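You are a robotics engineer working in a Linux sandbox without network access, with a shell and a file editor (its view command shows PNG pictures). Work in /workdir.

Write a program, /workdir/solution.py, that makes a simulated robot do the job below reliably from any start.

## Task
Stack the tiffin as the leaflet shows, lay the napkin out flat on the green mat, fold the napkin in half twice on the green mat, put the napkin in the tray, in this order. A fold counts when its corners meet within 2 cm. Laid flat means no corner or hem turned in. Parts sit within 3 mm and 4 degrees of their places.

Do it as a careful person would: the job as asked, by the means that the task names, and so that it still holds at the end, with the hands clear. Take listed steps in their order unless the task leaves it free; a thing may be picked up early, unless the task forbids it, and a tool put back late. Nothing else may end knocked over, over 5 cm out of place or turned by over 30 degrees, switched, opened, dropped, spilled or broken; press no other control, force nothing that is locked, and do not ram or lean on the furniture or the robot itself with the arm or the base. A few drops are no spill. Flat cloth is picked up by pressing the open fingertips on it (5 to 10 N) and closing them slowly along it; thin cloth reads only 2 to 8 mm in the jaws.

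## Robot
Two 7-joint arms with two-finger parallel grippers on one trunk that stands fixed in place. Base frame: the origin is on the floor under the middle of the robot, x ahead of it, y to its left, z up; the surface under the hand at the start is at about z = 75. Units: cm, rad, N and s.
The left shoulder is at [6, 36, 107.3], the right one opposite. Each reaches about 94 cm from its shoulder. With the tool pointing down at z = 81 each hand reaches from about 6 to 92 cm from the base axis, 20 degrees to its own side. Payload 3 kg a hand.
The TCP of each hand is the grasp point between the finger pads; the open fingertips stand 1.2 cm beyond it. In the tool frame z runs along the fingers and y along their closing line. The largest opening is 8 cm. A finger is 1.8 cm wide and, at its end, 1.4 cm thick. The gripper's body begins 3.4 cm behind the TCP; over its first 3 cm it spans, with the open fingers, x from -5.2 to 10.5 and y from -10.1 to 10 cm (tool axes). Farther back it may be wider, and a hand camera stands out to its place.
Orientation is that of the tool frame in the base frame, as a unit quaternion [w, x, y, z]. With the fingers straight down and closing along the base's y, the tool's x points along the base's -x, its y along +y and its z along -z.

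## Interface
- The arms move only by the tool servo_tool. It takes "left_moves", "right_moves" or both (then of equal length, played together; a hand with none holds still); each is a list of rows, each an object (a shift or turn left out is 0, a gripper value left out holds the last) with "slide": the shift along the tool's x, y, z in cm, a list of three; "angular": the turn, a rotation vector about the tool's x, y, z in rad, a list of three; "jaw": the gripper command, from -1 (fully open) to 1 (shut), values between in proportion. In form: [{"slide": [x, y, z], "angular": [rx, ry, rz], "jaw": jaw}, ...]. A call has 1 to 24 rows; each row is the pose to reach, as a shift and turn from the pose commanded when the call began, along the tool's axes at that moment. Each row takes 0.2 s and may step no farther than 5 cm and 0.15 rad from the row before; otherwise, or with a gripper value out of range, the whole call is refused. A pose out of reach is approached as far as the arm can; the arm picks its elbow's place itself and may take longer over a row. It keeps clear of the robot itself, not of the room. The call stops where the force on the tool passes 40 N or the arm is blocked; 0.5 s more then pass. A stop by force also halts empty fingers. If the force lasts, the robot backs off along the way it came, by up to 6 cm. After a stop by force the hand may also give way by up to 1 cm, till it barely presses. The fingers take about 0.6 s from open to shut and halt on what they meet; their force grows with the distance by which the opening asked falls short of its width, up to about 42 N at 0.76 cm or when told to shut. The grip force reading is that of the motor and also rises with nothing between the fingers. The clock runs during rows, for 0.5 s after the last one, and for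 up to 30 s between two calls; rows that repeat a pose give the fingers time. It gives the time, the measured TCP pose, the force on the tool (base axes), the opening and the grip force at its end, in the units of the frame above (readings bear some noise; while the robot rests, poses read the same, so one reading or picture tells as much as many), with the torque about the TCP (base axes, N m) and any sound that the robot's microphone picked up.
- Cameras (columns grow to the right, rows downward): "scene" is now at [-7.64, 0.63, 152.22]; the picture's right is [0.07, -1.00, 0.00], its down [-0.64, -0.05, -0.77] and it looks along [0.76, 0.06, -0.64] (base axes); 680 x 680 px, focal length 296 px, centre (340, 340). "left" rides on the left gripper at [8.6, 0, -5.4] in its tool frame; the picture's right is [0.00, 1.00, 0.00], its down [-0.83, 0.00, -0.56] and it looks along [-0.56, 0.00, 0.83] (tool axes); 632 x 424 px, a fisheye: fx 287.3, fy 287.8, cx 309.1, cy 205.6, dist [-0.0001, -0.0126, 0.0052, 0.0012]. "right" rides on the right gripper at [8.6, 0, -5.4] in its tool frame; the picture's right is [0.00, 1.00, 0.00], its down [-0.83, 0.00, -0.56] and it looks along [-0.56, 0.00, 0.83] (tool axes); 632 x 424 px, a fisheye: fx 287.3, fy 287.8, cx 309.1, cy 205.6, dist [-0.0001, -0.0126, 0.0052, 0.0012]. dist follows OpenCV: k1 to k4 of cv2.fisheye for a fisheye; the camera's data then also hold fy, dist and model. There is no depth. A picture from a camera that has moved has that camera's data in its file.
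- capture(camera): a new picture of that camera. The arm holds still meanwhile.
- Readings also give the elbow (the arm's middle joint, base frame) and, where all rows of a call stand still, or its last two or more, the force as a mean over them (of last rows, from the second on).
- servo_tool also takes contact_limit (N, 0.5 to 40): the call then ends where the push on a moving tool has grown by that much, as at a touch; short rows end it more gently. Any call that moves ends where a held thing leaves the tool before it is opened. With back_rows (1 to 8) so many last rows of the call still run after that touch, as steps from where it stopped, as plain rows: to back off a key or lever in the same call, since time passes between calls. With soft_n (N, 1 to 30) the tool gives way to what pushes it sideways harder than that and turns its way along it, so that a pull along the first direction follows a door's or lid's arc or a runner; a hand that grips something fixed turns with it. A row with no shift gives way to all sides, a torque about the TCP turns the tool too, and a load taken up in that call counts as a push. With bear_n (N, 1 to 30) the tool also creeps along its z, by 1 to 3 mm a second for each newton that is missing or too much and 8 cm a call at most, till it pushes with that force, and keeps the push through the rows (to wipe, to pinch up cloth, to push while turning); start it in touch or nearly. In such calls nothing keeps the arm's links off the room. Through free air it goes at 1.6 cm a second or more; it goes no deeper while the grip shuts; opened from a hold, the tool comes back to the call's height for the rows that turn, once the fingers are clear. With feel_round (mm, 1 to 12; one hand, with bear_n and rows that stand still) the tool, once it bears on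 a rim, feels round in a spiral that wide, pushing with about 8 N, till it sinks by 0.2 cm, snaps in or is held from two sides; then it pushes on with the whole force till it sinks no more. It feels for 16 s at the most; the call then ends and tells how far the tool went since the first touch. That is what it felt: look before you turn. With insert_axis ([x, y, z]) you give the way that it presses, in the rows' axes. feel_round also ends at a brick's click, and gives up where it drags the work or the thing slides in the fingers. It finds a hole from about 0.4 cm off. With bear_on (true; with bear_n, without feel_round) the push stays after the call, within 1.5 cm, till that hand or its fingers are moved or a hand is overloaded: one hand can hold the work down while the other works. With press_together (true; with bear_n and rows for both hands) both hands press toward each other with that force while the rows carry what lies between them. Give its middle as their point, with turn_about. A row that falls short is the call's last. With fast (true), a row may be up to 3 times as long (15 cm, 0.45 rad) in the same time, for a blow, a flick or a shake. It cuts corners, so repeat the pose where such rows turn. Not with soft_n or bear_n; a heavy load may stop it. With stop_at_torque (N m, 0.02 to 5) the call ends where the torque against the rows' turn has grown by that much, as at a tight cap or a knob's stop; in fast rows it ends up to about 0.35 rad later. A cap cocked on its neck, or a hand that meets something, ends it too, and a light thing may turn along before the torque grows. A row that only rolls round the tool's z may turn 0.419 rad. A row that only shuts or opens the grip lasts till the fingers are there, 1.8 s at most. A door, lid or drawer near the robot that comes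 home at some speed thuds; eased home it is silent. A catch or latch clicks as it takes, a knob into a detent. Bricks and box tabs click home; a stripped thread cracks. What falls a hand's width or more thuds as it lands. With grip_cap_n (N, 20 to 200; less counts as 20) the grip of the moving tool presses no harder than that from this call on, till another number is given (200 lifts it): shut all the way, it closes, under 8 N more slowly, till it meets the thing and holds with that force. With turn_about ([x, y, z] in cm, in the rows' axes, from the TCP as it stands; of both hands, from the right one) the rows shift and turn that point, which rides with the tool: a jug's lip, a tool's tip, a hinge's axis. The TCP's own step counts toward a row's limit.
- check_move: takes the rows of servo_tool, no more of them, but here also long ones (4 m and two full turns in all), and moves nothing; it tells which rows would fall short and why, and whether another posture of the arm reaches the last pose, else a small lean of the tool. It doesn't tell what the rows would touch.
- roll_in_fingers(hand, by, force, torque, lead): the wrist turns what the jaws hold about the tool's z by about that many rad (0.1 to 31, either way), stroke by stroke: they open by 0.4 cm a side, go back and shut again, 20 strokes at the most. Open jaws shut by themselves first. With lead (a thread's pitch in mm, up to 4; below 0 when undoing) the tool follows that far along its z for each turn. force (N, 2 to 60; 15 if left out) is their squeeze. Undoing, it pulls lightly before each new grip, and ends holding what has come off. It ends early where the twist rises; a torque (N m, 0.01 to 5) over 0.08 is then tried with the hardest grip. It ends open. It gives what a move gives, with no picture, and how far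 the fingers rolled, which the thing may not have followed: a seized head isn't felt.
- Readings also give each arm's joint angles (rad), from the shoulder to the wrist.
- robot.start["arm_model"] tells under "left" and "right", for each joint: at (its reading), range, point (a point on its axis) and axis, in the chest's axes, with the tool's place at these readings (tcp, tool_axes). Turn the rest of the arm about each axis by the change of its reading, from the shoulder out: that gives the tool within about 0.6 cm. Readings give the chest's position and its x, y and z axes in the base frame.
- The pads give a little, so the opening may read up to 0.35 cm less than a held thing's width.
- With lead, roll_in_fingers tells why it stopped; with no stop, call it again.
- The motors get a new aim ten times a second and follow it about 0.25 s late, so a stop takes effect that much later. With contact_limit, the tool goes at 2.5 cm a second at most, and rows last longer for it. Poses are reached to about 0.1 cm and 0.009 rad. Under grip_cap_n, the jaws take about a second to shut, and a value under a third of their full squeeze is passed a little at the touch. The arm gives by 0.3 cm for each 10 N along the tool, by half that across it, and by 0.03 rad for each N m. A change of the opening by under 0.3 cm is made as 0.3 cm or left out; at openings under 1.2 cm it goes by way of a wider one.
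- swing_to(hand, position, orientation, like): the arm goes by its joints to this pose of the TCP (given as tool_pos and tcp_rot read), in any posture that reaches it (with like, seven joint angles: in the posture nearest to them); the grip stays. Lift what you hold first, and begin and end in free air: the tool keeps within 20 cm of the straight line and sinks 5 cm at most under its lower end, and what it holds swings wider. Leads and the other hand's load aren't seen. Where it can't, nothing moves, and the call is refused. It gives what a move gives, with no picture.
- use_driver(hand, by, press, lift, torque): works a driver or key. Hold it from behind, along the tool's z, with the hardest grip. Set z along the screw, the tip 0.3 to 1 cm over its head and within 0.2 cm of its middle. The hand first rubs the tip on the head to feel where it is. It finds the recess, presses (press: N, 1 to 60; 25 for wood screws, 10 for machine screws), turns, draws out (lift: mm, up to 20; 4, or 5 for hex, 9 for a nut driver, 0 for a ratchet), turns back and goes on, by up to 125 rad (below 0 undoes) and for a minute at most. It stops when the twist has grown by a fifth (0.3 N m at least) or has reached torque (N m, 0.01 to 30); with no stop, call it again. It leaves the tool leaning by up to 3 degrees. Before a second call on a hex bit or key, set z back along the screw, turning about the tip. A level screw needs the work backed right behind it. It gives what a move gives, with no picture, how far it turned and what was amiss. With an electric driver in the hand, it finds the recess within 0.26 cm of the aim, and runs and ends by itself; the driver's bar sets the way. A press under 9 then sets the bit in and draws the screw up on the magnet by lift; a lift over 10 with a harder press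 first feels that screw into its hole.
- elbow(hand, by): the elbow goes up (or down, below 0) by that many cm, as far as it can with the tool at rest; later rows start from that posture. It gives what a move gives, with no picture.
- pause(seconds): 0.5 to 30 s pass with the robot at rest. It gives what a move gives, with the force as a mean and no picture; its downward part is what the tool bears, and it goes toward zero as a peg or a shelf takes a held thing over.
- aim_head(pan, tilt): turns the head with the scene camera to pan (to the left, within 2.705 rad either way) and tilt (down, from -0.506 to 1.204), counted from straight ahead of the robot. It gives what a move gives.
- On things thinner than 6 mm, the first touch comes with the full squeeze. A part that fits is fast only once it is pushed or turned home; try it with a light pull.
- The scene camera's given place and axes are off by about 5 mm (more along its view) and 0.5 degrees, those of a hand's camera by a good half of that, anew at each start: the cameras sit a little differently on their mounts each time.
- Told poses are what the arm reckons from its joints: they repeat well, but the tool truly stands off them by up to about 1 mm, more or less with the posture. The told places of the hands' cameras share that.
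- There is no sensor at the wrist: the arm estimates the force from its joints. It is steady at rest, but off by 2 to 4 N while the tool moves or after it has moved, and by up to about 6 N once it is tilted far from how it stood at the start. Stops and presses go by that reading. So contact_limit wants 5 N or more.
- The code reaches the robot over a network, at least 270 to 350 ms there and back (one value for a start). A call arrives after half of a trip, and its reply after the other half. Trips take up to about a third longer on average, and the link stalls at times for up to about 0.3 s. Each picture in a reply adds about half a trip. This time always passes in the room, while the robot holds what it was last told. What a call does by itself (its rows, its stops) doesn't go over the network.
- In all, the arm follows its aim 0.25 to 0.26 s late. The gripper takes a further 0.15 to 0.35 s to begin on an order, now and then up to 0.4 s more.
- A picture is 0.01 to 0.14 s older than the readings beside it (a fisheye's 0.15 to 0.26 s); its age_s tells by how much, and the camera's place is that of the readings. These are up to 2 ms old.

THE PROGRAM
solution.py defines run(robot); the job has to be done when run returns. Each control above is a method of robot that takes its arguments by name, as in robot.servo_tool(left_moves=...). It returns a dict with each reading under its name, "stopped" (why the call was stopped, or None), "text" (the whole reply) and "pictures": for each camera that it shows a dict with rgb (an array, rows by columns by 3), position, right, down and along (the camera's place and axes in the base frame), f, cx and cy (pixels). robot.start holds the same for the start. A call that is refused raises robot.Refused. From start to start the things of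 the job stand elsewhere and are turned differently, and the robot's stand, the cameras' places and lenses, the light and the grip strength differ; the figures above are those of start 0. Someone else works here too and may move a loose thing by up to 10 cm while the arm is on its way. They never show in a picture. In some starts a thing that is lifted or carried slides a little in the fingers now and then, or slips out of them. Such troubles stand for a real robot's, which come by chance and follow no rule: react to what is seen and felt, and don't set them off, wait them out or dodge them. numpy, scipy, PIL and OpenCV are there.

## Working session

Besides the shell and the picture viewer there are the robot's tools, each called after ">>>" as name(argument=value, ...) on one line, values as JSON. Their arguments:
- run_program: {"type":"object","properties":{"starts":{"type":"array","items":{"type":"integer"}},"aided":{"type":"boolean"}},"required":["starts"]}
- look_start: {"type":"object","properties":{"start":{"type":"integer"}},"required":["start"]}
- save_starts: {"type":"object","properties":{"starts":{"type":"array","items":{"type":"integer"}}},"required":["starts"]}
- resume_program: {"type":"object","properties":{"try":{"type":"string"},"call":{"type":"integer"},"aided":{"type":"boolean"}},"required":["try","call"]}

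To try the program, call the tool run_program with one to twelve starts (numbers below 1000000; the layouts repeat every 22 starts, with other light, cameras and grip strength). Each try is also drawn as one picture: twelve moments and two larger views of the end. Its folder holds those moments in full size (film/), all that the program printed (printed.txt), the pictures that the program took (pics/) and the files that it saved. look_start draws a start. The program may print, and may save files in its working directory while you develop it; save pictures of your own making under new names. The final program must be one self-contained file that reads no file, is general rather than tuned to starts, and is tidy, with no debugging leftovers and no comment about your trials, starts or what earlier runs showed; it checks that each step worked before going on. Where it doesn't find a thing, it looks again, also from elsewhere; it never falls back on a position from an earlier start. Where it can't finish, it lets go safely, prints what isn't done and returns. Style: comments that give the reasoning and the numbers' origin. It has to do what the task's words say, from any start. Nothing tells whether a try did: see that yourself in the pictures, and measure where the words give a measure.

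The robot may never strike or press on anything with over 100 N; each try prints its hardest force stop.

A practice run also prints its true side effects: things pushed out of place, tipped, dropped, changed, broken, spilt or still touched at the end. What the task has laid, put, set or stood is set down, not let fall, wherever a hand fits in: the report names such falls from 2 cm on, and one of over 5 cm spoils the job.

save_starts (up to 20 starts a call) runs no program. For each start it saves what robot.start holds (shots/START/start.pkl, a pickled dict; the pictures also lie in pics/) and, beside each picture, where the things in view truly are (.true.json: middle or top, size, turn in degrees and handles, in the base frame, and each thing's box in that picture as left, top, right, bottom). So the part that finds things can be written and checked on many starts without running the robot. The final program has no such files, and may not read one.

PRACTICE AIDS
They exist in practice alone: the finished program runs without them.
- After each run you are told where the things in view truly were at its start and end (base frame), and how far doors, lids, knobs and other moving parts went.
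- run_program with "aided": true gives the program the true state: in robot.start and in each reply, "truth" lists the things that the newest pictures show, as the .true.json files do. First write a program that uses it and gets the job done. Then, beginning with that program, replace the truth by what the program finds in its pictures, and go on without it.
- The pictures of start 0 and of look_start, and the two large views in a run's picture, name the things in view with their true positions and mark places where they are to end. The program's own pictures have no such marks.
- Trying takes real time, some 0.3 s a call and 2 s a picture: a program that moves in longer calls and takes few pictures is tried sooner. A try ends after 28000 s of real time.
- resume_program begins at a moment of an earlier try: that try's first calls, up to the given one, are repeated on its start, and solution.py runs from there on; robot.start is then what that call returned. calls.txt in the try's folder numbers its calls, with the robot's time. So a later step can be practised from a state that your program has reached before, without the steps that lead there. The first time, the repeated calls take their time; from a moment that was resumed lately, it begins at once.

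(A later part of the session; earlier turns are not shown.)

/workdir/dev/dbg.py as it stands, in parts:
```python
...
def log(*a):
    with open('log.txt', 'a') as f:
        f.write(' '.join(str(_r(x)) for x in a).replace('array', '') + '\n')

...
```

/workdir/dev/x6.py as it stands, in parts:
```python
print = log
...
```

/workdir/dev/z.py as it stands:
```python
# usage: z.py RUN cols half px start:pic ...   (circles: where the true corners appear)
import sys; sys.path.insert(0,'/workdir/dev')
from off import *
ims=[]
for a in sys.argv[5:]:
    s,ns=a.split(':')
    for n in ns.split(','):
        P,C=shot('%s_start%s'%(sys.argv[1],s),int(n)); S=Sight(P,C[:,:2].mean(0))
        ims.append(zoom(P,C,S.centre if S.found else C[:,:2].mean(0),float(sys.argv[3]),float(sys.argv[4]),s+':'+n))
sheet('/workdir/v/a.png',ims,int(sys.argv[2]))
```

View /workdir/v/a.png

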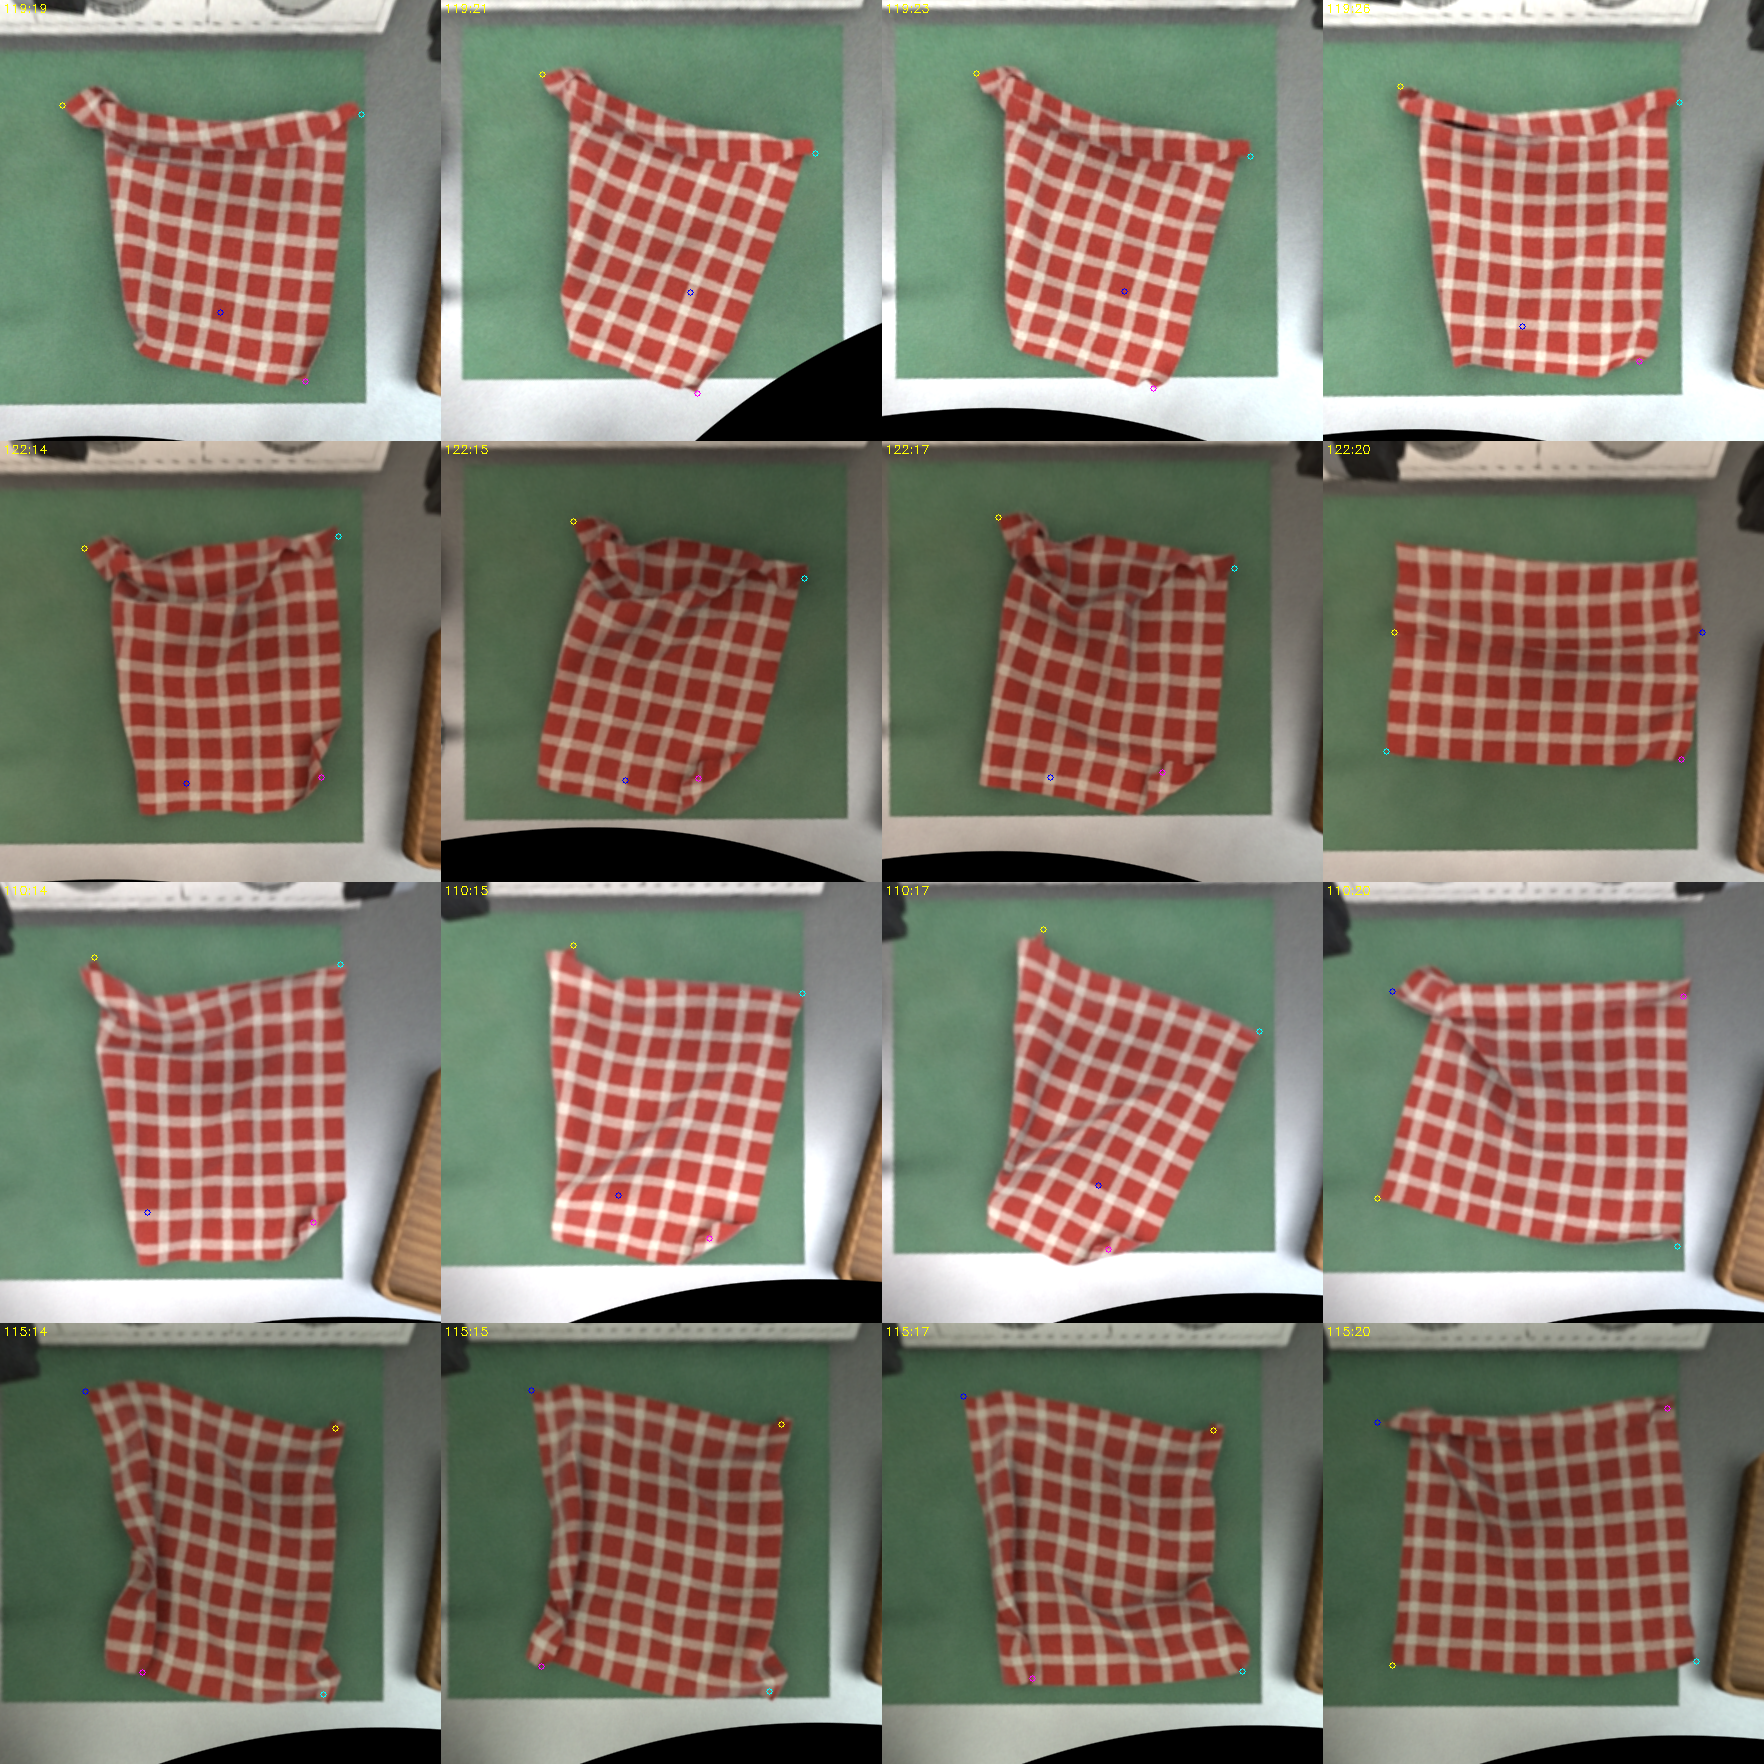

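```bash
cd /workdir; python3 dev/folds.py 072 112 113 114 115 116 117 118 122 133 | grep -v -E "^    (gather|hanging|laid|sweep|released)" | cut -c1-220; ls runs | sed 's/_start.*//' | uniq -c | tail -12
```

```text
== 112 (4.5 1)
 flat p15 FR,NR,NL,FL z [0.5 0.3 1.  0.1] skew -1.1 depth 25.2 26.2 gaps(NL,NR,FR,FL) 0.35 0.44 0.94 0.96
 strip p16 near-far: R [-1.3 -0.9  0.1] L [-0.3 -0.5  0.9] Q [27.4 12.49 26.69 12.84] [0.61 0.39 0.23 0.28] 0.39
 quart p17 xy 1.5 3d 1.7 top 1.5 | 0.9,0.4,0.3 -0.4,-0.4,0.6 -0.1,-0.7,0.6 -0.5,0.6,1.3 Q [13.74 13.22 12.95 12.92] [0.21 0.59 0.18 0.06] 0.47
 tray  p24 xy 1.3 3d 1.6 top 2.0 | 0.7,-0.1,0.7 -0.5,-0.2,1.1 0.1,-0.5,1.1 -0.3,0.7,1.7 Q [13.2 13.52 13.55 13.25] [0.23 0.13 1.04 0.14] 0.61 
== 113 (0 1)
 flat p17 FR,NR,NL,FL z [1.4 0.1 0.1 2.3] skew 0.2 depth 25.9 24.9 gaps(NL,NR,FR,FL) 0.38 0.39 0.23 0.96
 strip p18 near-far: R [-1.  -0.2 -0.7] L [-0.3  0.1  0. ] Q [27.16 12.98 26.26 12.55] [0.52 0.8 0.25 0.23] 0.75
 quart p19 xy 1.8 3d 2.0 top 1.5 | 0.4,-0.8,0.5 -0.4,-0.6,0.3 -0.0,0.3,1.1 0.1,1.0,1.3 Q [14.12 13.65 13.78 13.06] [0.56 0.22 0.75 0.16] 0.24
 tray  p27 xy 1.5 3d 2.0 top 1.8 | 1.0,0.2,0.4 0.1,-0.5,0.4 -0.4,-0.1,1.6 -0.5,0.5,1.7 Q [13.66 12.83 13.53 13.45] [0.37 0.77 0.33 0.06] 0.43 
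== 114 (4.5 -1)
 flat p17 FR,NR,NL,FL z [0.1 0.1 0.8 0.4] skew 0.8 depth 26.5 27.0 gaps(NL,NR,FR,FL) 0.49 0.36 1.74 0.56
 strip p18 near-far: R [-0.8  0.4 -0.4] L [-0.3  0.2  1.1] Q [27.45 13.59 26.65 13.44] [0.44 0.7 0.23 0.18] 0.51
 quart p19 xy 2.0 3d 2.0 top 2.1 | 0.5,-0.5,0.2 -0.5,-0.1,0.1 0.2,-0.7,0.8 -0.2,1.2,1.1 Q [13.48 12.76 13.21 13.06] [0.57 0.52 0.15 0.18] 0.25
 tray  p26 xy 3.3 3d 3.6 top 3.5 | 0.9,-1.5,1.7 0.3,-1.1,2.1 -0.4,1.3,1.2 -0.7,1.4,0.4 Q [14.47 12.87 14.92 13.58] [0.16 0.23 0.27 0.21] 0.2 
== 115 (4.5 1)
 flat p21 FR,NR,NL,FL z [0.1 0.3 0.6 1.3] skew -2.4 depth 26.3 26.0 gaps(NL,NR,FR,FL) 0.36 0.91 0.89 0. 
 strip p22 near-far: R [-1.7  1.6 -0.5] L [-2.4  0.7  0. ] Q [27.75 13.08 26.02 12.76] [0.51 1.51 0.17 0.1 ] 0.47
 quart p24 xy 3.0 3d 3.0 top 1.8 | 0.9,-1.2,0.8 -0.6,0.3,0.1 -1.0,-0.8,1.1 0.6,1.7,1.3 Q [14.43 12.38 13.16 13.37] [1.16 0.37 0.21 0.74] 0.33
 tray  p32 xy 2.5 3d 2.5 top 2.8 | 0.5,-1.1,1.1 -0.6,-0.3,1.1 -0.5,0.0,2.0 0.7,1.4,1.3 Q [14.37 12. 13.22 14.02] [1.42 0.7 0.07 0.45] 0.41 
== 116 (0 1)
 flat p16 FR,NR,NL,FL z [1.2 1.  0.1 1. ] skew 1.9 depth 25.9 26.5 gaps(NL,NR,FR,FL) 0.6 0.27 0.9 0.23
 strip p17 near-far: R [-0.5 -0.7  0.7] L [-0.4 -0.2 -0.1] Q [27.84 12.63 26.13 12.75] [0.66 0.49 0.29 0.29] 0.58
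 quart p18 xy 3.4 3d 3.6 top 1.5 | -0.3,1.6,0.2 -0.7,1.2,0.9 0.2,-1.8,1.4 0.7,-1.1,1.2 Q [13.84 13.36 12.9 13.21] [0.57 0.76 0.03 0.06] 0.33
== 117 (4.5 -1)
 flat p15 FR,NR,NL,FL z [0.2 1.  0.8 1.1] skew -1.1 depth 26.2 26.2 gaps(NL,NR,FR,FL) 0.43 1.16 0.22 0.28
 strip p16 near-far: R [0.4 1.5 1. ] L [-0.1  0.3  0.6] Q [27.1 13.38 26.49 13.39] [0.51 0.5 0.17 0.38] 0.51
 quart p17 xy 1.1 3d 1.3 top 1.2 | 0.0,-0.3,0.1 0.1,0.6,0.5 0.1,-0.5,0.3 -0.2,0.4,1.2 Q [13.72 12.52 12.74 12.8 ] [0.18 0.25 0.27 0.05] 0.41
 tray  p24 xy 2.0 3d 2.2 top 2.1 | 0.4,-0.8,1.3 -0.7,-0.8,0.6 0.4,0.5,0.7 -0.0,1.2,0.4 Q [13.46 13.21 13.18 13.33] [0.35 0.31 0.29 0.09] 0.22 
== 118 (0 1)
 flat p15 FR,NR,NL,FL z [0.2 0.1 0.3 0.6] skew -0.6 depth 26.4 26.2 gaps(NL,NR,FR,FL) 0.35 0.24 1.27 0.5 
 strip p16 near-far: R [-0.7  1.2  0. ] L [-0.9  1.   0.4] Q [27.97 12.87 26.25 12.69] [0.43 1.05 0.15 0.11] 0.66
 quart p17 xy 2.0 3d 2.4 top 1.8 | 0.2,-0.6,0.1 -0.5,0.6,0.2 0.2,-0.9,1.3 0.2,1.1,1.8 Q [13.36 13.76 12.91 12.85] [0.3 0.77 0.49 0.04] 0.45
 tray  p24 xy 1.8 3d 2.6 top 2.3 | -0.1,-0.2,0.4 -0.7,0.3,0.4 0.6,-0.9,0.5 0.3,0.9,2.3 Q [13.69 13.31 13. 13.11] [0.47 0.97 0.28 0.26] 0.48 
== 122 (0 1)
 flat p21 FR,NR,NL,FL z [2.1 1.  0.3 0.5] skew 2.0 depth 25.8 26.3 gaps(NL,NR,FR,FL) 0.62 0.1 0.31 0.52
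 strip p22 near-far: R [-2.4 -0.3  0.2] L [-1.2  0.1  0. ] Q [27.47 13.95 27. 13.21] [0.5 0.63 0.18 0.28] 0.75
 quart p24 xy 2.5 3d 2.6 top 2.3 | 1.6,-0.3,0.3 -0.9,-0.6,0.8 -0.5,-0.5,1.8 -0.1,1.4,1.1 Q [13.89 13.85 13.29 13.91] [0.89 0.18 0.13 0.76] 0.35
 tray  p31 xy 3.5 3d 3.7 top 2.4 | 1.2,-0.3,0.4 -0.6,-1.0,1.0 -0.8,-1.0,1.2 0.3,2.3,2.3 Q [13.77 13.86 13.36 14.9 ] [1.16 0.43 0.16 0.3 ] 0.24 
== 133 (4.5 -1)
 flat p20 FR,NR,NL,FL z [0.1 0.4 0.1 1.2] skew 1.4 depth 25.6 26.1 gaps(NL,NR,FR,FL) 0.75 0.4 1.39 0.14
 strip p21 near-far: R [-1.4 -1.9 -0.2] L [-0.5 -1.1  0. ] Q [27.37 13.35 26.88 13.16] [0.59 0.46 0.13 0.24] 0.51
 quart p22 xy 2.7 3d 3.0 top 1.6 | 1.0,1.5,0.2 -0.4,-0.2,0.2 -0.3,-0.6,1.3 -0.4,-0.8,1.6 Q [12.8 12.75 12.3 12.76] [0.05 0.73 0. 0.07] 0.34
 tray  p29 xy 10.9 3d 11.1 top 4.2 | 2.5,2.0,0.5 3.3,4.1,3.3 -3.9,-4.1,1.2 -2.0,-1.9,0.4 Q [17.67 14.23 18.24 11.86] [0.17 2.87 1.09 2.26] 2.09 
     12 061
      1 062
      1 063
      1 064
      1 065
     12 066
      6 067
     12 068
      1 069
      1 070
     12 071
     12 072
```

```bash
cd /workdir; rm -f v/a.png; python3 dev/z.py 072 3 17 16 112:15,16,17 116:16,17,18 133:20,21,22; cat dev/off.py
```

```text
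"""offline helpers: load the program's parts and saved pictures"""
import glob, json, sys, os
_src = ''.join(open(f).read() for f in sorted(glob.glob('/workdir/src/*.py')))
exec(compile(_src, 'src', 'exec'))
np.set_printoptions(suppress=True, linewidth=200, precision=2)
def load(path, opening=8.0, mount=np.zeros(6)):
    path = path.replace('.png', '')
    d = json.load(open(path + '.json'))
    for k in ('position', 'right', 'down', 'along', 'dist'): d[k] = np.array(d[k], float)
    d['rgb'] = cv2.imread(path + '.png')[:, :, ::-1].copy()
    C = np.array([d['right'], d['down'], d['along']]).T
    c, s = math.cos(CAMERA_TILT), math.sin(CAMERA_TILT)
    L = np.array([[0, 1, 0], [-c, 0, -s], [-s, 0, c]]).T
    R = C @ L.T
    q = Rotation.from_matrix(R).as_quat()
    p = pose_from(d['position'] - R @ CAMERA, [q[3], *q[:3]], 0)
    P = Picture(d, p, opening, mount); P.path = path
    return P
def things(start):
    o = {}
    for f in ('scene', 'left', 'right'):
        for t in json.load(open(f'/workdir/shots/{start % 22}/pics/000_{f}.true.json'))['things']:
            o[t['name']] = np.array(t.get('centre', t.get('top')), float)
    return o
def pics(run, hand=None):
    return [f for f in sorted(glob.glob(f'/workdir/runs/{run}/pics/*_{hand or "*t"}.png')) if not os.path.basename(f).startswith('000')]
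def sheet(out, ims, cols):
    h = max(i.shape[0] for i in ims); w = max(i.shape[1] for i in ims)
    W = np.zeros((h * ((len(ims) + cols - 1) // cols), w * cols, 3), np.uint8)
    for k, i in enumerate(ims): W[k // cols * h:k // cols * h + i.shape[0], k % cols * w:k % cols * w + i.shape[1]] = np.clip(i, 0, 255)
    cv2.imwrite(out, W[:, :, ::-1])
import re
def cal(run):
    L=[load(f) for f in pics(run,'left')[:5]]; R=[load(f) for f in pics(run,'right')[:4]]
    return calibrate({'left':L[1:],'right':R},rough_mat(L[0]))
def truths(run):
    """picture path -> {name: (centre, tilt)} from the log"""
    lines=[l for l in open(f'/workdir/runs/{run}/log.txt') if l.startswith('  pic')]
    return {f:{m[0].strip():(np.array(eval(m[1])),float(m[2])) for m in re.findall(r'([a-z ]+) (\[[^\]]*\]) (\d+)\|',l[6:])} for f,l in zip(pics(run),lines)}
def draw(S, pic, label='', box=None, px=7, marks=()):
    c = S.centre if box is None else np.array(box[:2]); h = 23 if box is None else box[2]
    pl = Plan(c, h, 1 / px); im = np.ascontiguousarray(np.clip(pic.colours(pl.at(MAT + .15)) * 1.15, 0, 255)[::-1, ::-1]).astype(np.uint8); n = im.shape[0] - 1
    uv = lambda p: (int(round(n - (p[1] - pl.origin[1]) * px)), int(round(n - (p[0] - pl.origin[0]) * px)))
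    for s in getattr(S, 'sides', []):
        cv2.line(im, uv(s.start + s.out * .5), uv(s.end + s.out * .5), (0, 255, 255) if s.hem > 0.4 else (255, 255, 0) if s.hem > 0.1 else (0, 0, 255), 1)
        if s.length > 9: cv2.putText(im, '%.0f' % s.length, uv((s.start + s.end) / 2 + s.out * 2), 0, 0.35, (255, 255, 255), 1)
    for m in marks: cv2.circle(im, uv(m), 3, (255, 0, 255), -1)
    cv2.putText(im, '%s A%.0f %s' % (label, S.area, '' if getattr(S, 'whole', 0) else 'cut'), (3, 12), 0, 0.4, (255, 255, 0), 1)
    return im
def naps(run):
    """picture path -> true corners, from x6-style logs"""
    out = {}; fs = pics(run)
    for l in open(f'/workdir/runs/{run}/log.txt'):
        m = re.match(r'  pic(\d+) \w t\d+ (.*?) open', l)
        if m and int(m[1]) <= len(fs): out[fs[int(m[1]) - 1]] = np.array([[float(v) for v in p.split(',')] for p in m[2].split()])
    return out
def draw_tips(S, P, C=None, label='', px=7, half=20):
    c = S.centre; im = draw(S, P, label, box=(c[0], c[1], half), px=px); n = im.shape[0] - 1
    uv = lambda p: (int(round(n - (p[1] - c[1] + half) * px)), int(round(n - (p[0] - c[0] + half) * px)))
    for t in S.tips():
        col = (0, 255, 0) if t.likeness > 0.7 else (255, 255, 0)
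        cv2.line(im, uv(t.place), uv(t.place + t.out * 1.5), col, 1); cv2.putText(im, '%d' % (t.likeness * 100), uv(t.place + t.out * 2.5 + (-.5, 1)), 0, 0.4, col, 1)
    if C is not None:
        for p in C: cv2.circle(im, uv(p), 3, (0, 255, 255), 1)
    return im
def draw_square(S, P, C=None, label='', px=7, half=21):
    Q = Square(S); c = Q.centre; im = draw(S, P, label + ' fit%.2f ex%.1f g%.1f' % (Q.fit, Q.excess, Q.gaps.max()), box=(c[0], c[1], half), px=px); n = im.shape[0] - 1
    uv = lambda p: (int(round(n - (p[1] - c[1] + half) * px)), int(round(n - (p[0] - c[0] + half) * px)))
    for h, f, g in zip(Q.hems, Q.feet, Q.gaps):
        cv2.circle(im, uv(h), 1, (255, 255, 0) if g > 0.8 else (0, 0, 255), -1)
    if C is not None:
        for p in C: cv2.circle(im, uv(p), 3, (0, 255, 255), 1)
    return im
def mounts(run):
    l = open(f'/workdir/runs/{run}/log.txt').read()
    m = re.search(r'mounts (\[.*\])', l)
    return dict(zip(HANDS, np.array(eval(m[1])))) if m else {h: np.zeros(6) for h in HANDS}
def shot(run, n):
    """picture n (as in the log) with its true corners"""
    f = pics(run)[n - 1]; return load(f, mount=mounts(run)['left' if 'left' in f else 'right']), naps(run).get(f)
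def zoom(P, C, c, half, px, label='', z=MAT + .15):
    pl = Plan(c, half, 1 / px); im = np.ascontiguousarray(np.clip(P.colours(pl.at(z)) * 1.15, 0, 255)[::-1, ::-1]).astype(np.uint8); n = im.shape[0] - 1
    uv = lambda p: (int(round(n - (p[1] - pl.origin[1]) * px)), int(round(n - (p[0] - pl.origin[0]) * px)))
    for k, p in enumerate(C if C is not None else []):
        q = P.position[:2] + (p[:2] - P.position[:2]) * (P.position[2] - z) / (P.position[2] - MAT - p[2])
        cv2.circle(im, uv(q), 3, [(0, 255, 255), (255, 255, 0), (0, 0, 255), (255, 0, 255)][k], 1)
    cv2.putText(im, label, (3, 12), 0, 0.4, (255, 255, 0), 1)
    return im
```

View /workdir/v/a.png

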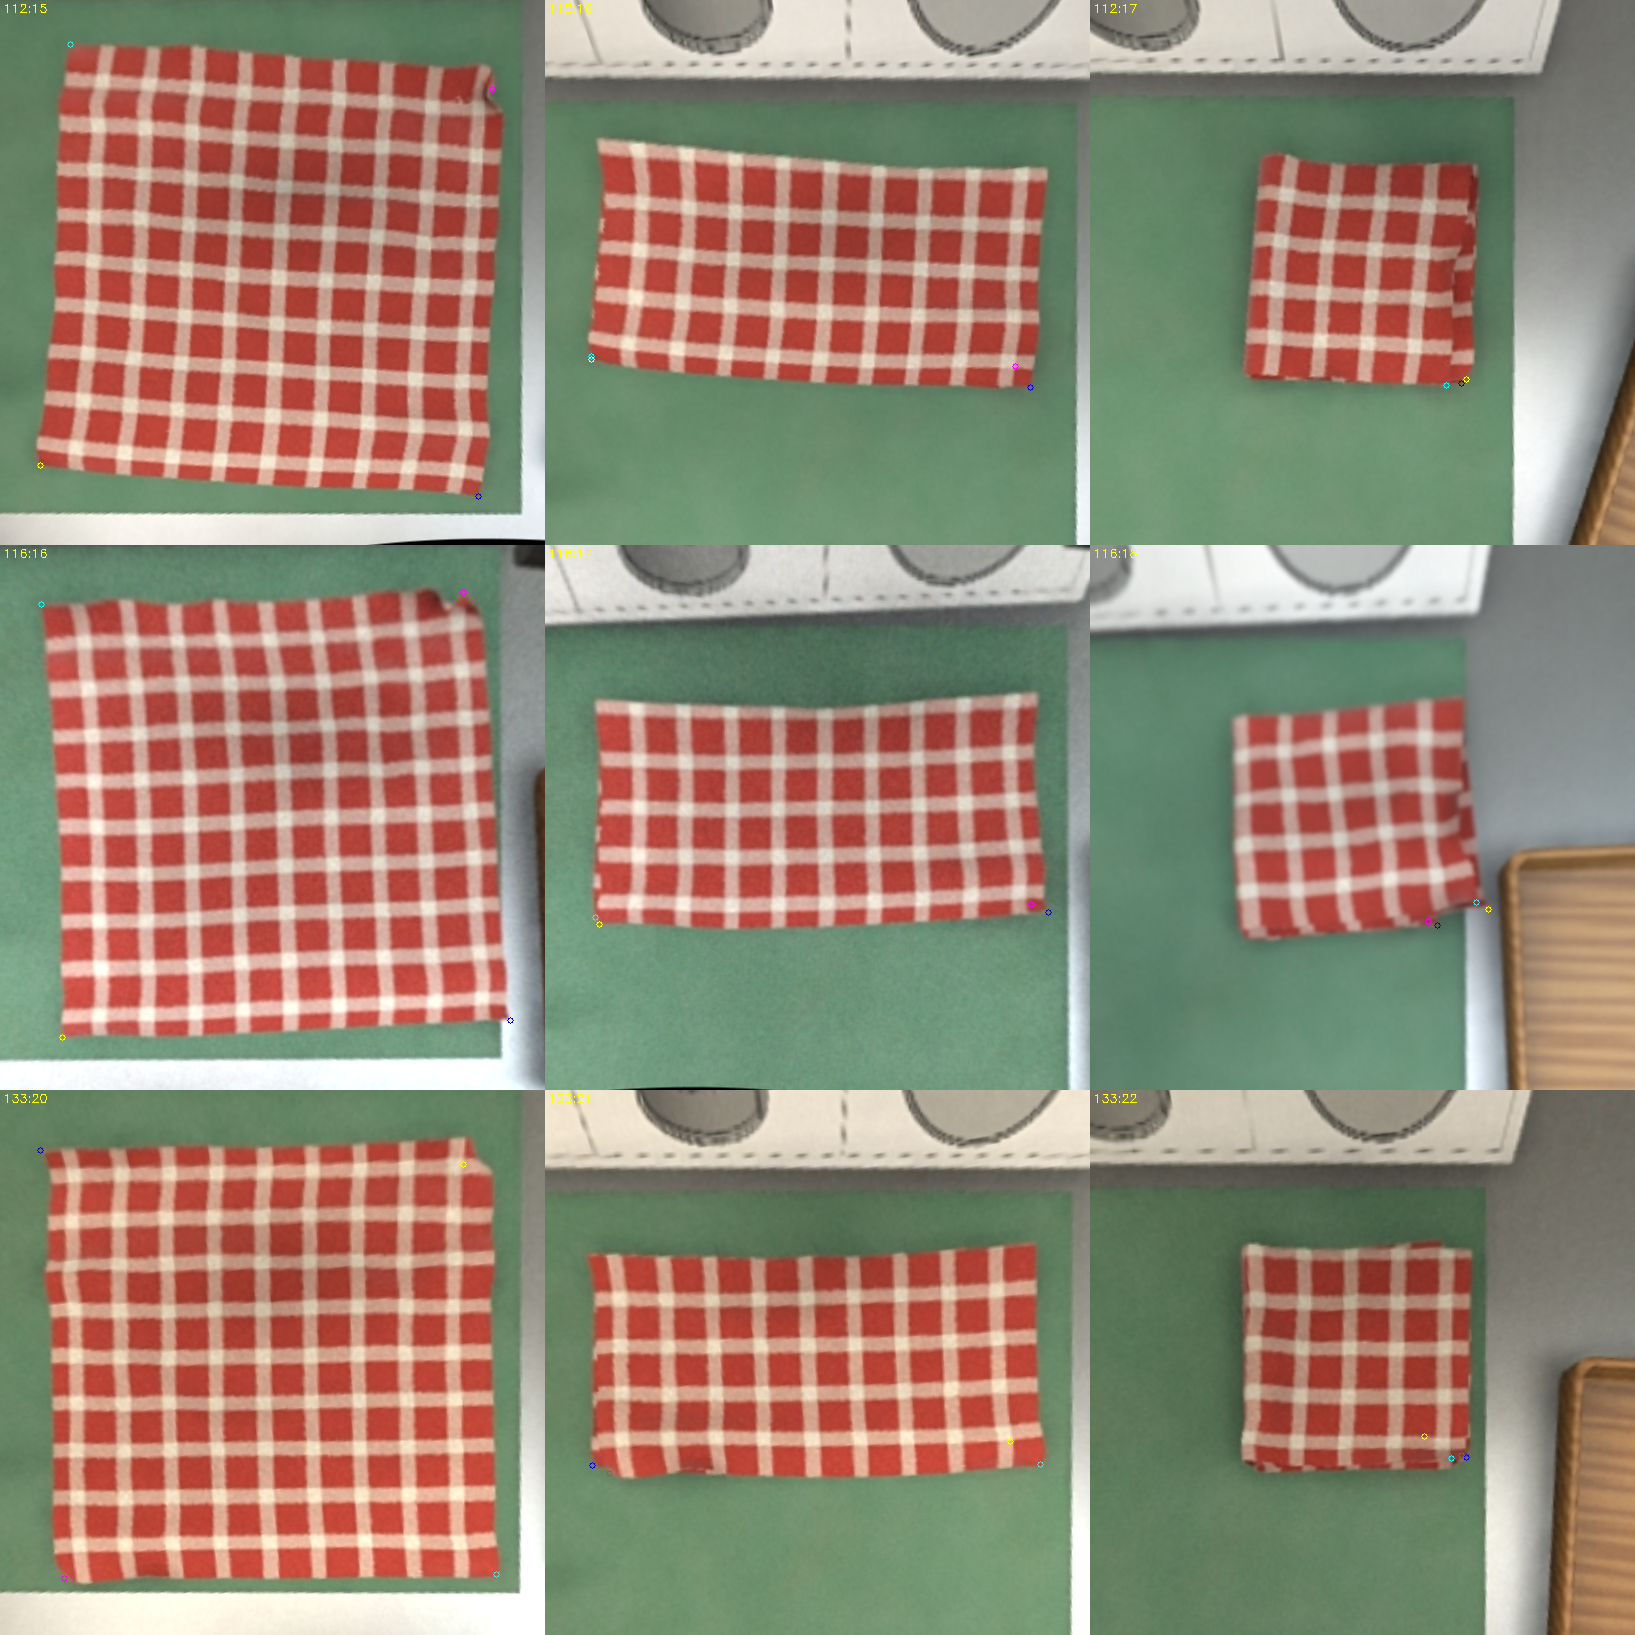

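```bash
cd /workdir; cat > dev/tracks.py <<'E'
import sys,re,glob,numpy as np
np.set_printoptions(suppress=True,precision=1,linewidth=200)
def cs(l): return np.array([[float(v) for v in p.split(',')] for p in l.split()[3:7]])
for d in sorted(sum((glob.glob(f'/workdir/runs/{r}_start*') for r in sys.argv[1:]),[])):
    L=[re.sub(r' +',' ',l).strip() for l in open(d+'/log.txt')]
    last=None; names=None; tag=''; stage=''; ref=None
    for l in L:
        if l.startswith('VARIANT'): var=l[8:]
        if l.startswith('pic'):
            last=cs(l)
            if stage=='f2' and ref is not None:
                c=last[names]; print('    %-7s'%tag[:7],l.split()[0],'slip',(c[:2,:2].mean(0)-ref[:2,:2].mean(0)),' rel NR:',' '.join('%.1f,%.1f,%.1f'%tuple(p) for p in c-[*c[1,:2],0])); tag=''
        if l.startswith('@'): tag=l[2:]
        if l.startswith('> fold_across'):
            c=last; o=np.argsort(c[:,0]); n=sorted(o[:2],key=lambda i:c[i,1]); f=sorted(o[2:],key=lambda i:c[i,1]); names=[f[0],n[0],n[1],f[1]]; flat=c[names]; stage='f1'
        if l.startswith('> fold_along') and names:
            ref=last[names]; stage='f2'
            u=(flat[0]+flat[3]-flat[1]-flat[2])[:2]/2; v=(flat[2]+flat[3]-flat[0]-flat[1])[:2]/2
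            print(d.split('/')[-1],var,'shear %.1f rot %.1f'%(u@v/np.linalg.norm(v),-v[0]),'near-far R',(ref[1]-ref[0])[:2],'L',(ref[2]-ref[3])[:2])
        if l.startswith('> put_in') or l.startswith('> open') or l.startswith('> turn'): stage=''
E
python3 dev/tracks.py 068 071 072 | cut -c1-170
```

```text
068_start111 6.0 6.0 shear -1.3 rot 2.2 near-far R [-3.1  1.9] L [-0.6  1.6]
    gather  pic24 slip [0.1 0.2]  rel NR: 3.0,-2.2,0.8 0.0,0.0,0.1 3.4,25.3,0.1 4.4,24.2,0.1
    sweep   pic25 slip [-0.   0.2]  rel NR: 2.8,-2.3,0.2 0.0,0.0,0.0 0.4,-2.2,0.7 1.8,0.5,1.8
            pic26 slip [-0.2  0.1]  rel NR: 3.1,-2.0,0.1 0.0,0.0,0.1 1.1,-1.8,0.6 0.9,0.5,1.0
068_start85 4.5 5.0 shear 0.1 rot -0.1 near-far R [-0.4 -0.2] L [-0.3 -0.3]
    gather  pic23 slip [-0.1  0.2]  rel NR: 0.6,-0.1,0.5 0.0,0.0,1.0 0.8,23.6,0.2 1.3,22.5,0.1
    sweep   pic24 slip [-0.  0.]  rel NR: 0.5,0.1,0.3 0.0,0.0,0.6 0.0,-1.4,0.8 0.1,1.3,2.3
            pic25 slip [-0.  0.]  rel NR: 0.5,0.1,0.3 0.0,0.0,0.5 0.5,-1.3,0.8 0.2,-0.6,1.1
068_start88 4.5 3.3 shear -1.1 rot -0.0 near-far R [-0.6  0. ] L [-3.5 -0.2]
    gather  pic24 slip [-0.2  0.1]  rel NR: 0.9,-0.2,0.1 0.0,0.0,0.9 -0.7,23.7,1.9 2.3,21.9,0.6
    sweep   pic25 slip [-0.2  0.1]  rel NR: 1.1,-0.2,0.1 0.0,0.0,0.9 1.5,-1.1,1.5 2.8,6.8,1.2
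            pic26 slip [-0.3  0.1]  rel NR: 1.3,-0.1,0.1 0.0,0.0,0.9 1.2,-1.7,0.1 3.5,-0.2,1.2
068_start90 6.0 4.0 shear -1.2 rot 0.8 near-far R [-3.6  1.8] L [-0.3  1.6]
    gather  pic24 slip [0.  0.2]  rel NR: 3.6,-2.2,0.6 0.0,0.0,0.8 1.2,22.3,3.2 2.2,22.2,2.1
    sweep   pic25 slip [-0.   0.2]  rel NR: 3.7,-2.2,0.6 0.0,0.0,0.9 1.6,-0.2,0.9 1.4,4.7,2.9
            pic26 slip [-0.   0.2]  rel NR: 3.7,-2.2,0.6 0.0,0.0,0.9 1.5,-1.2,0.1 0.4,2.2,1.0
068_start93 4.5 5.0 shear 0.7 rot -1.9 near-far R [ 0.4 -0.1] L [-0.7 -1. ]
    gather  pic29 slip [0. 0.]  rel NR: -0.4,0.1,0.1 0.0,0.0,1.3 0.5,25.5,0.6 1.5,25.7,0.4
    sweep   pic30 slip [-0.1 -0.2]  rel NR: -0.3,0.4,0.1 0.0,0.0,1.0 -0.6,0.9,1.4 -0.1,0.8,1.2
            pic31 slip [-0.1 -0.1]  rel NR: -0.3,0.3,0.1 0.0,0.0,0.9 -0.4,1.1,1.1 -0.1,0.9,1.0
068_start96 4.5 3.3 shear -1.0 rot 0.4 near-far R [-3.2  2.5] L [0.8 1.6]
    gather  pic24 slip [0. 0.]  rel NR: 3.2,-2.6,0.8 0.0,0.0,0.1 5.9,23.5,1.6 5.2,22.6,0.1
    sweep   pic25 slip [-0.1  0. ]  rel NR: 3.0,-2.6,0.3 0.0,0.0,0.1 0.3,-2.9,1.1 0.5,0.9,2.8
            pic26 slip [-0.3  0. ]  rel NR: 3.3,-2.5,0.2 0.0,0.0,0.1 0.7,-2.5,0.7 -0.1,0.7,1.5
068_start97 4.5 5.0 shear 0.6 rot -0.1 near-far R [-0.4 -1.1] L [-0.4 -0.4]
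    gather  pic23 slip [-0.2  0.3]  rel NR: 0.6,0.3,0.9 0.0,0.0,1.4 2.3,24.4,0.5 3.7,25.0,0.1
    sweep   pic24 slip [-0.3  0.2]  rel NR: 0.4,0.3,0.9 0.0,0.0,1.5 1.4,5.0,2.9 1.8,5.8,3.7
            pic25 slip [-0.6  0. ]  rel NR: 0.5,-0.1,0.6 0.0,0.0,1.1 1.4,-2.5,0.7 0.5,-0.6,1.3
071_start101 (6.2 4.0 6.8 0.02) (3.0 0.0) shear 0.7 rot 2.1 near-far R [-0.8 -0.7] L [-0.5 -0.4]
    gather  pic23 slip [-0.1  0.2]  rel NR: 0.8,0.5,0.1 0.0,0.0,0.8 4.4,24.7,0.3 4.5,24.8,0.1
    sweep   pic24 slip [-0.1  0.1]  rel NR: 0.8,0.6,0.2 0.0,0.0,1.4 3.1,5.4,4.7 3.6,5.6,4.7
            pic25 slip [-0.4 -0.3]  rel NR: 0.3,0.2,0.1 0.0,0.0,1.2 0.2,-0.6,1.3 0.1,0.1,1.5
071_start96 (4.7 5.0 6.8 0.04) (3.0 0.0) shear 1.1 rot -0.4 near-far R [ 0.5 -0.4] L [-0.7 -1.1]
    gather  pic21 slip [0. 0.]  rel NR: -0.5,0.4,0.1 0.0,0.0,1.5 1.8,26.3,0.1 3.0,26.8,0.3
    sweep   pic22 slip [-0.  -0.2]  rel NR: -0.4,0.7,0.1 0.0,0.0,1.2 -0.3,0.7,2.6 -0.2,1.4,2.4
            pic23 slip [-0.2 -0.2]  rel NR: -0.2,0.9,0.1 0.0,0.0,0.6 -0.2,0.7,1.5 -0.4,1.3,1.7
071_start98 (4.7 5.0 5.0 0.04) (3.0 0.0) shear 1.4 rot 0.4 near-far R [-1.6 -1.3] L [-0.4 -0.4]
    gather  pic23 slip [0.  0.2]  rel NR: 1.6,1.2,0.5 0.0,0.0,0.4 4.7,24.9,0.9 4.3,23.9,0.1
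    sweep   pic24 slip [0.  0.1]  rel NR: 1.6,1.3,0.3 0.0,0.0,0.6 1.0,-0.1,2.1 0.7,1.2,1.7
            pic25 slip [-0.   0.1]  rel NR: 1.7,1.4,0.3 0.0,0.0,0.4 0.6,-0.3,1.0 0.1,0.7,1.2
071_start99 (4.7 5.0 5.0 0.04) (2.6 0.35) shear 0.7 rot -0.5 near-far R [-0.4  0.5] L [-0.5 -0.3]
    gather  pic23 slip [0. 0.]  rel NR: 0.4,-0.5,0.1 0.0,0.0,0.9 1.9,24.5,0.9 3.0,23.7,1.4
    sweep   pic24 slip [ 0.  -0.1]  rel NR: 0.3,-0.4,0.1 0.0,0.0,0.9 0.9,-0.6,1.5 1.7,0.9,0.9
            pic25 slip [ 0.  -0.1]  rel NR: 0.3,-0.3,0.1 0.0,0.0,0.5 0.5,-0.7,0.6 0.1,0.8,1.6
072_start112 (4.5 1) shear 1.3 rot -2.5 near-far R [-1.3 -0.9] L [-0.3 -0.5]
            pic17 slip [0.  0.1]  rel NR: 1.3,0.8,0.3 0.0,0.0,0.6 0.3,-0.3,0.6 -0.1,1.0,1.3
072_start113 (0 1) shear -1.3 rot 1.5 near-far R [-1.  -0.2] L [-0.3  0.1]
            pic19 slip [-0.3 -0.2]  rel NR: 0.8,-0.2,0.5 0.0,0.0,0.3 0.4,0.9,1.1 0.5,1.6,1.3
            pic20 slip [-0.3 -0.2]  rel NR: 0.8,-0.2,0.5 0.0,0.0,0.3 0.4,0.9,1.1 0.5,1.6,1.3
072_start114 (4.5 -1) shear -0.3 rot 1.2 near-far R [-0.8  0.4] L [-0.3  0.2]
            pic19 slip [-0.1 -0.1]  rel NR: 0.9,-0.4,0.2 0.0,0.0,0.1 0.7,-0.6,0.8 0.2,1.3,1.1
072_start115 (4.5 1) shear -1.6 rot -0.7 near-far R [-1.7  1.6] L [-2.4  0.7]
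            pic24 slip [ 0.  -0.2]  rel NR: 1.5,-1.5,0.8 0.0,0.0,0.1 -0.4,-1.1,1.1 1.2,1.4,1.3
            pic25 slip [ 0.  -0.2]  rel NR: 1.5,-1.5,0.8 0.0,0.0,0.1 -0.4,-1.1,1.1 1.2,1.4,1.3
072_start116 (0 1) shear 1.0 rot 0.9 near-far R [-0.5 -0.7] L [-0.4 -0.2]
            pic18 slip [-0.2 -0.2]  rel NR: 0.4,0.4,0.2 0.0,0.0,0.9 0.9,-3.0,1.4 1.4,-2.3,1.2
072_start117 (4.5 -1) shear -1.5 rot 0.5 near-far R [0.4 1.5] L [-0.1  0.3]
            pic17 slip [-0.1 -0.3]  rel NR: -0.1,-0.9,0.1 0.0,0.0,0.5 0.0,-1.1,0.3 -0.3,-0.2,1.2
072_start118 (0 1) shear -1.5 rot 1.0 near-far R [-0.7  1.2] L [-0.9  1. ]
            pic17 slip [0. 0.]  rel NR: 0.7,-1.2,0.1 0.0,0.0,0.2 0.8,-1.5,1.3 0.7,0.5,1.8
072_start122 (0 1) shear 1.1 rot 0.9 near-far R [-2.4 -0.3] L [-1.2  0.1]
            pic24 slip [-0.1 -0.1]  rel NR: 2.5,0.3,0.3 0.0,0.0,0.8 0.4,0.1,1.8 0.8,2.0,1.1
072_start133 (4.5 -1) shear 1.4 rot 0.0 near-far R [-1.4 -1.9] L [-0.5 -1.1]
            pic22 slip [ 0.1 -0.1]  rel NR: 1.4,1.7,0.2 0.0,0.0,0.2 0.1,-0.4,1.3 0.0,-0.6,1.6
```

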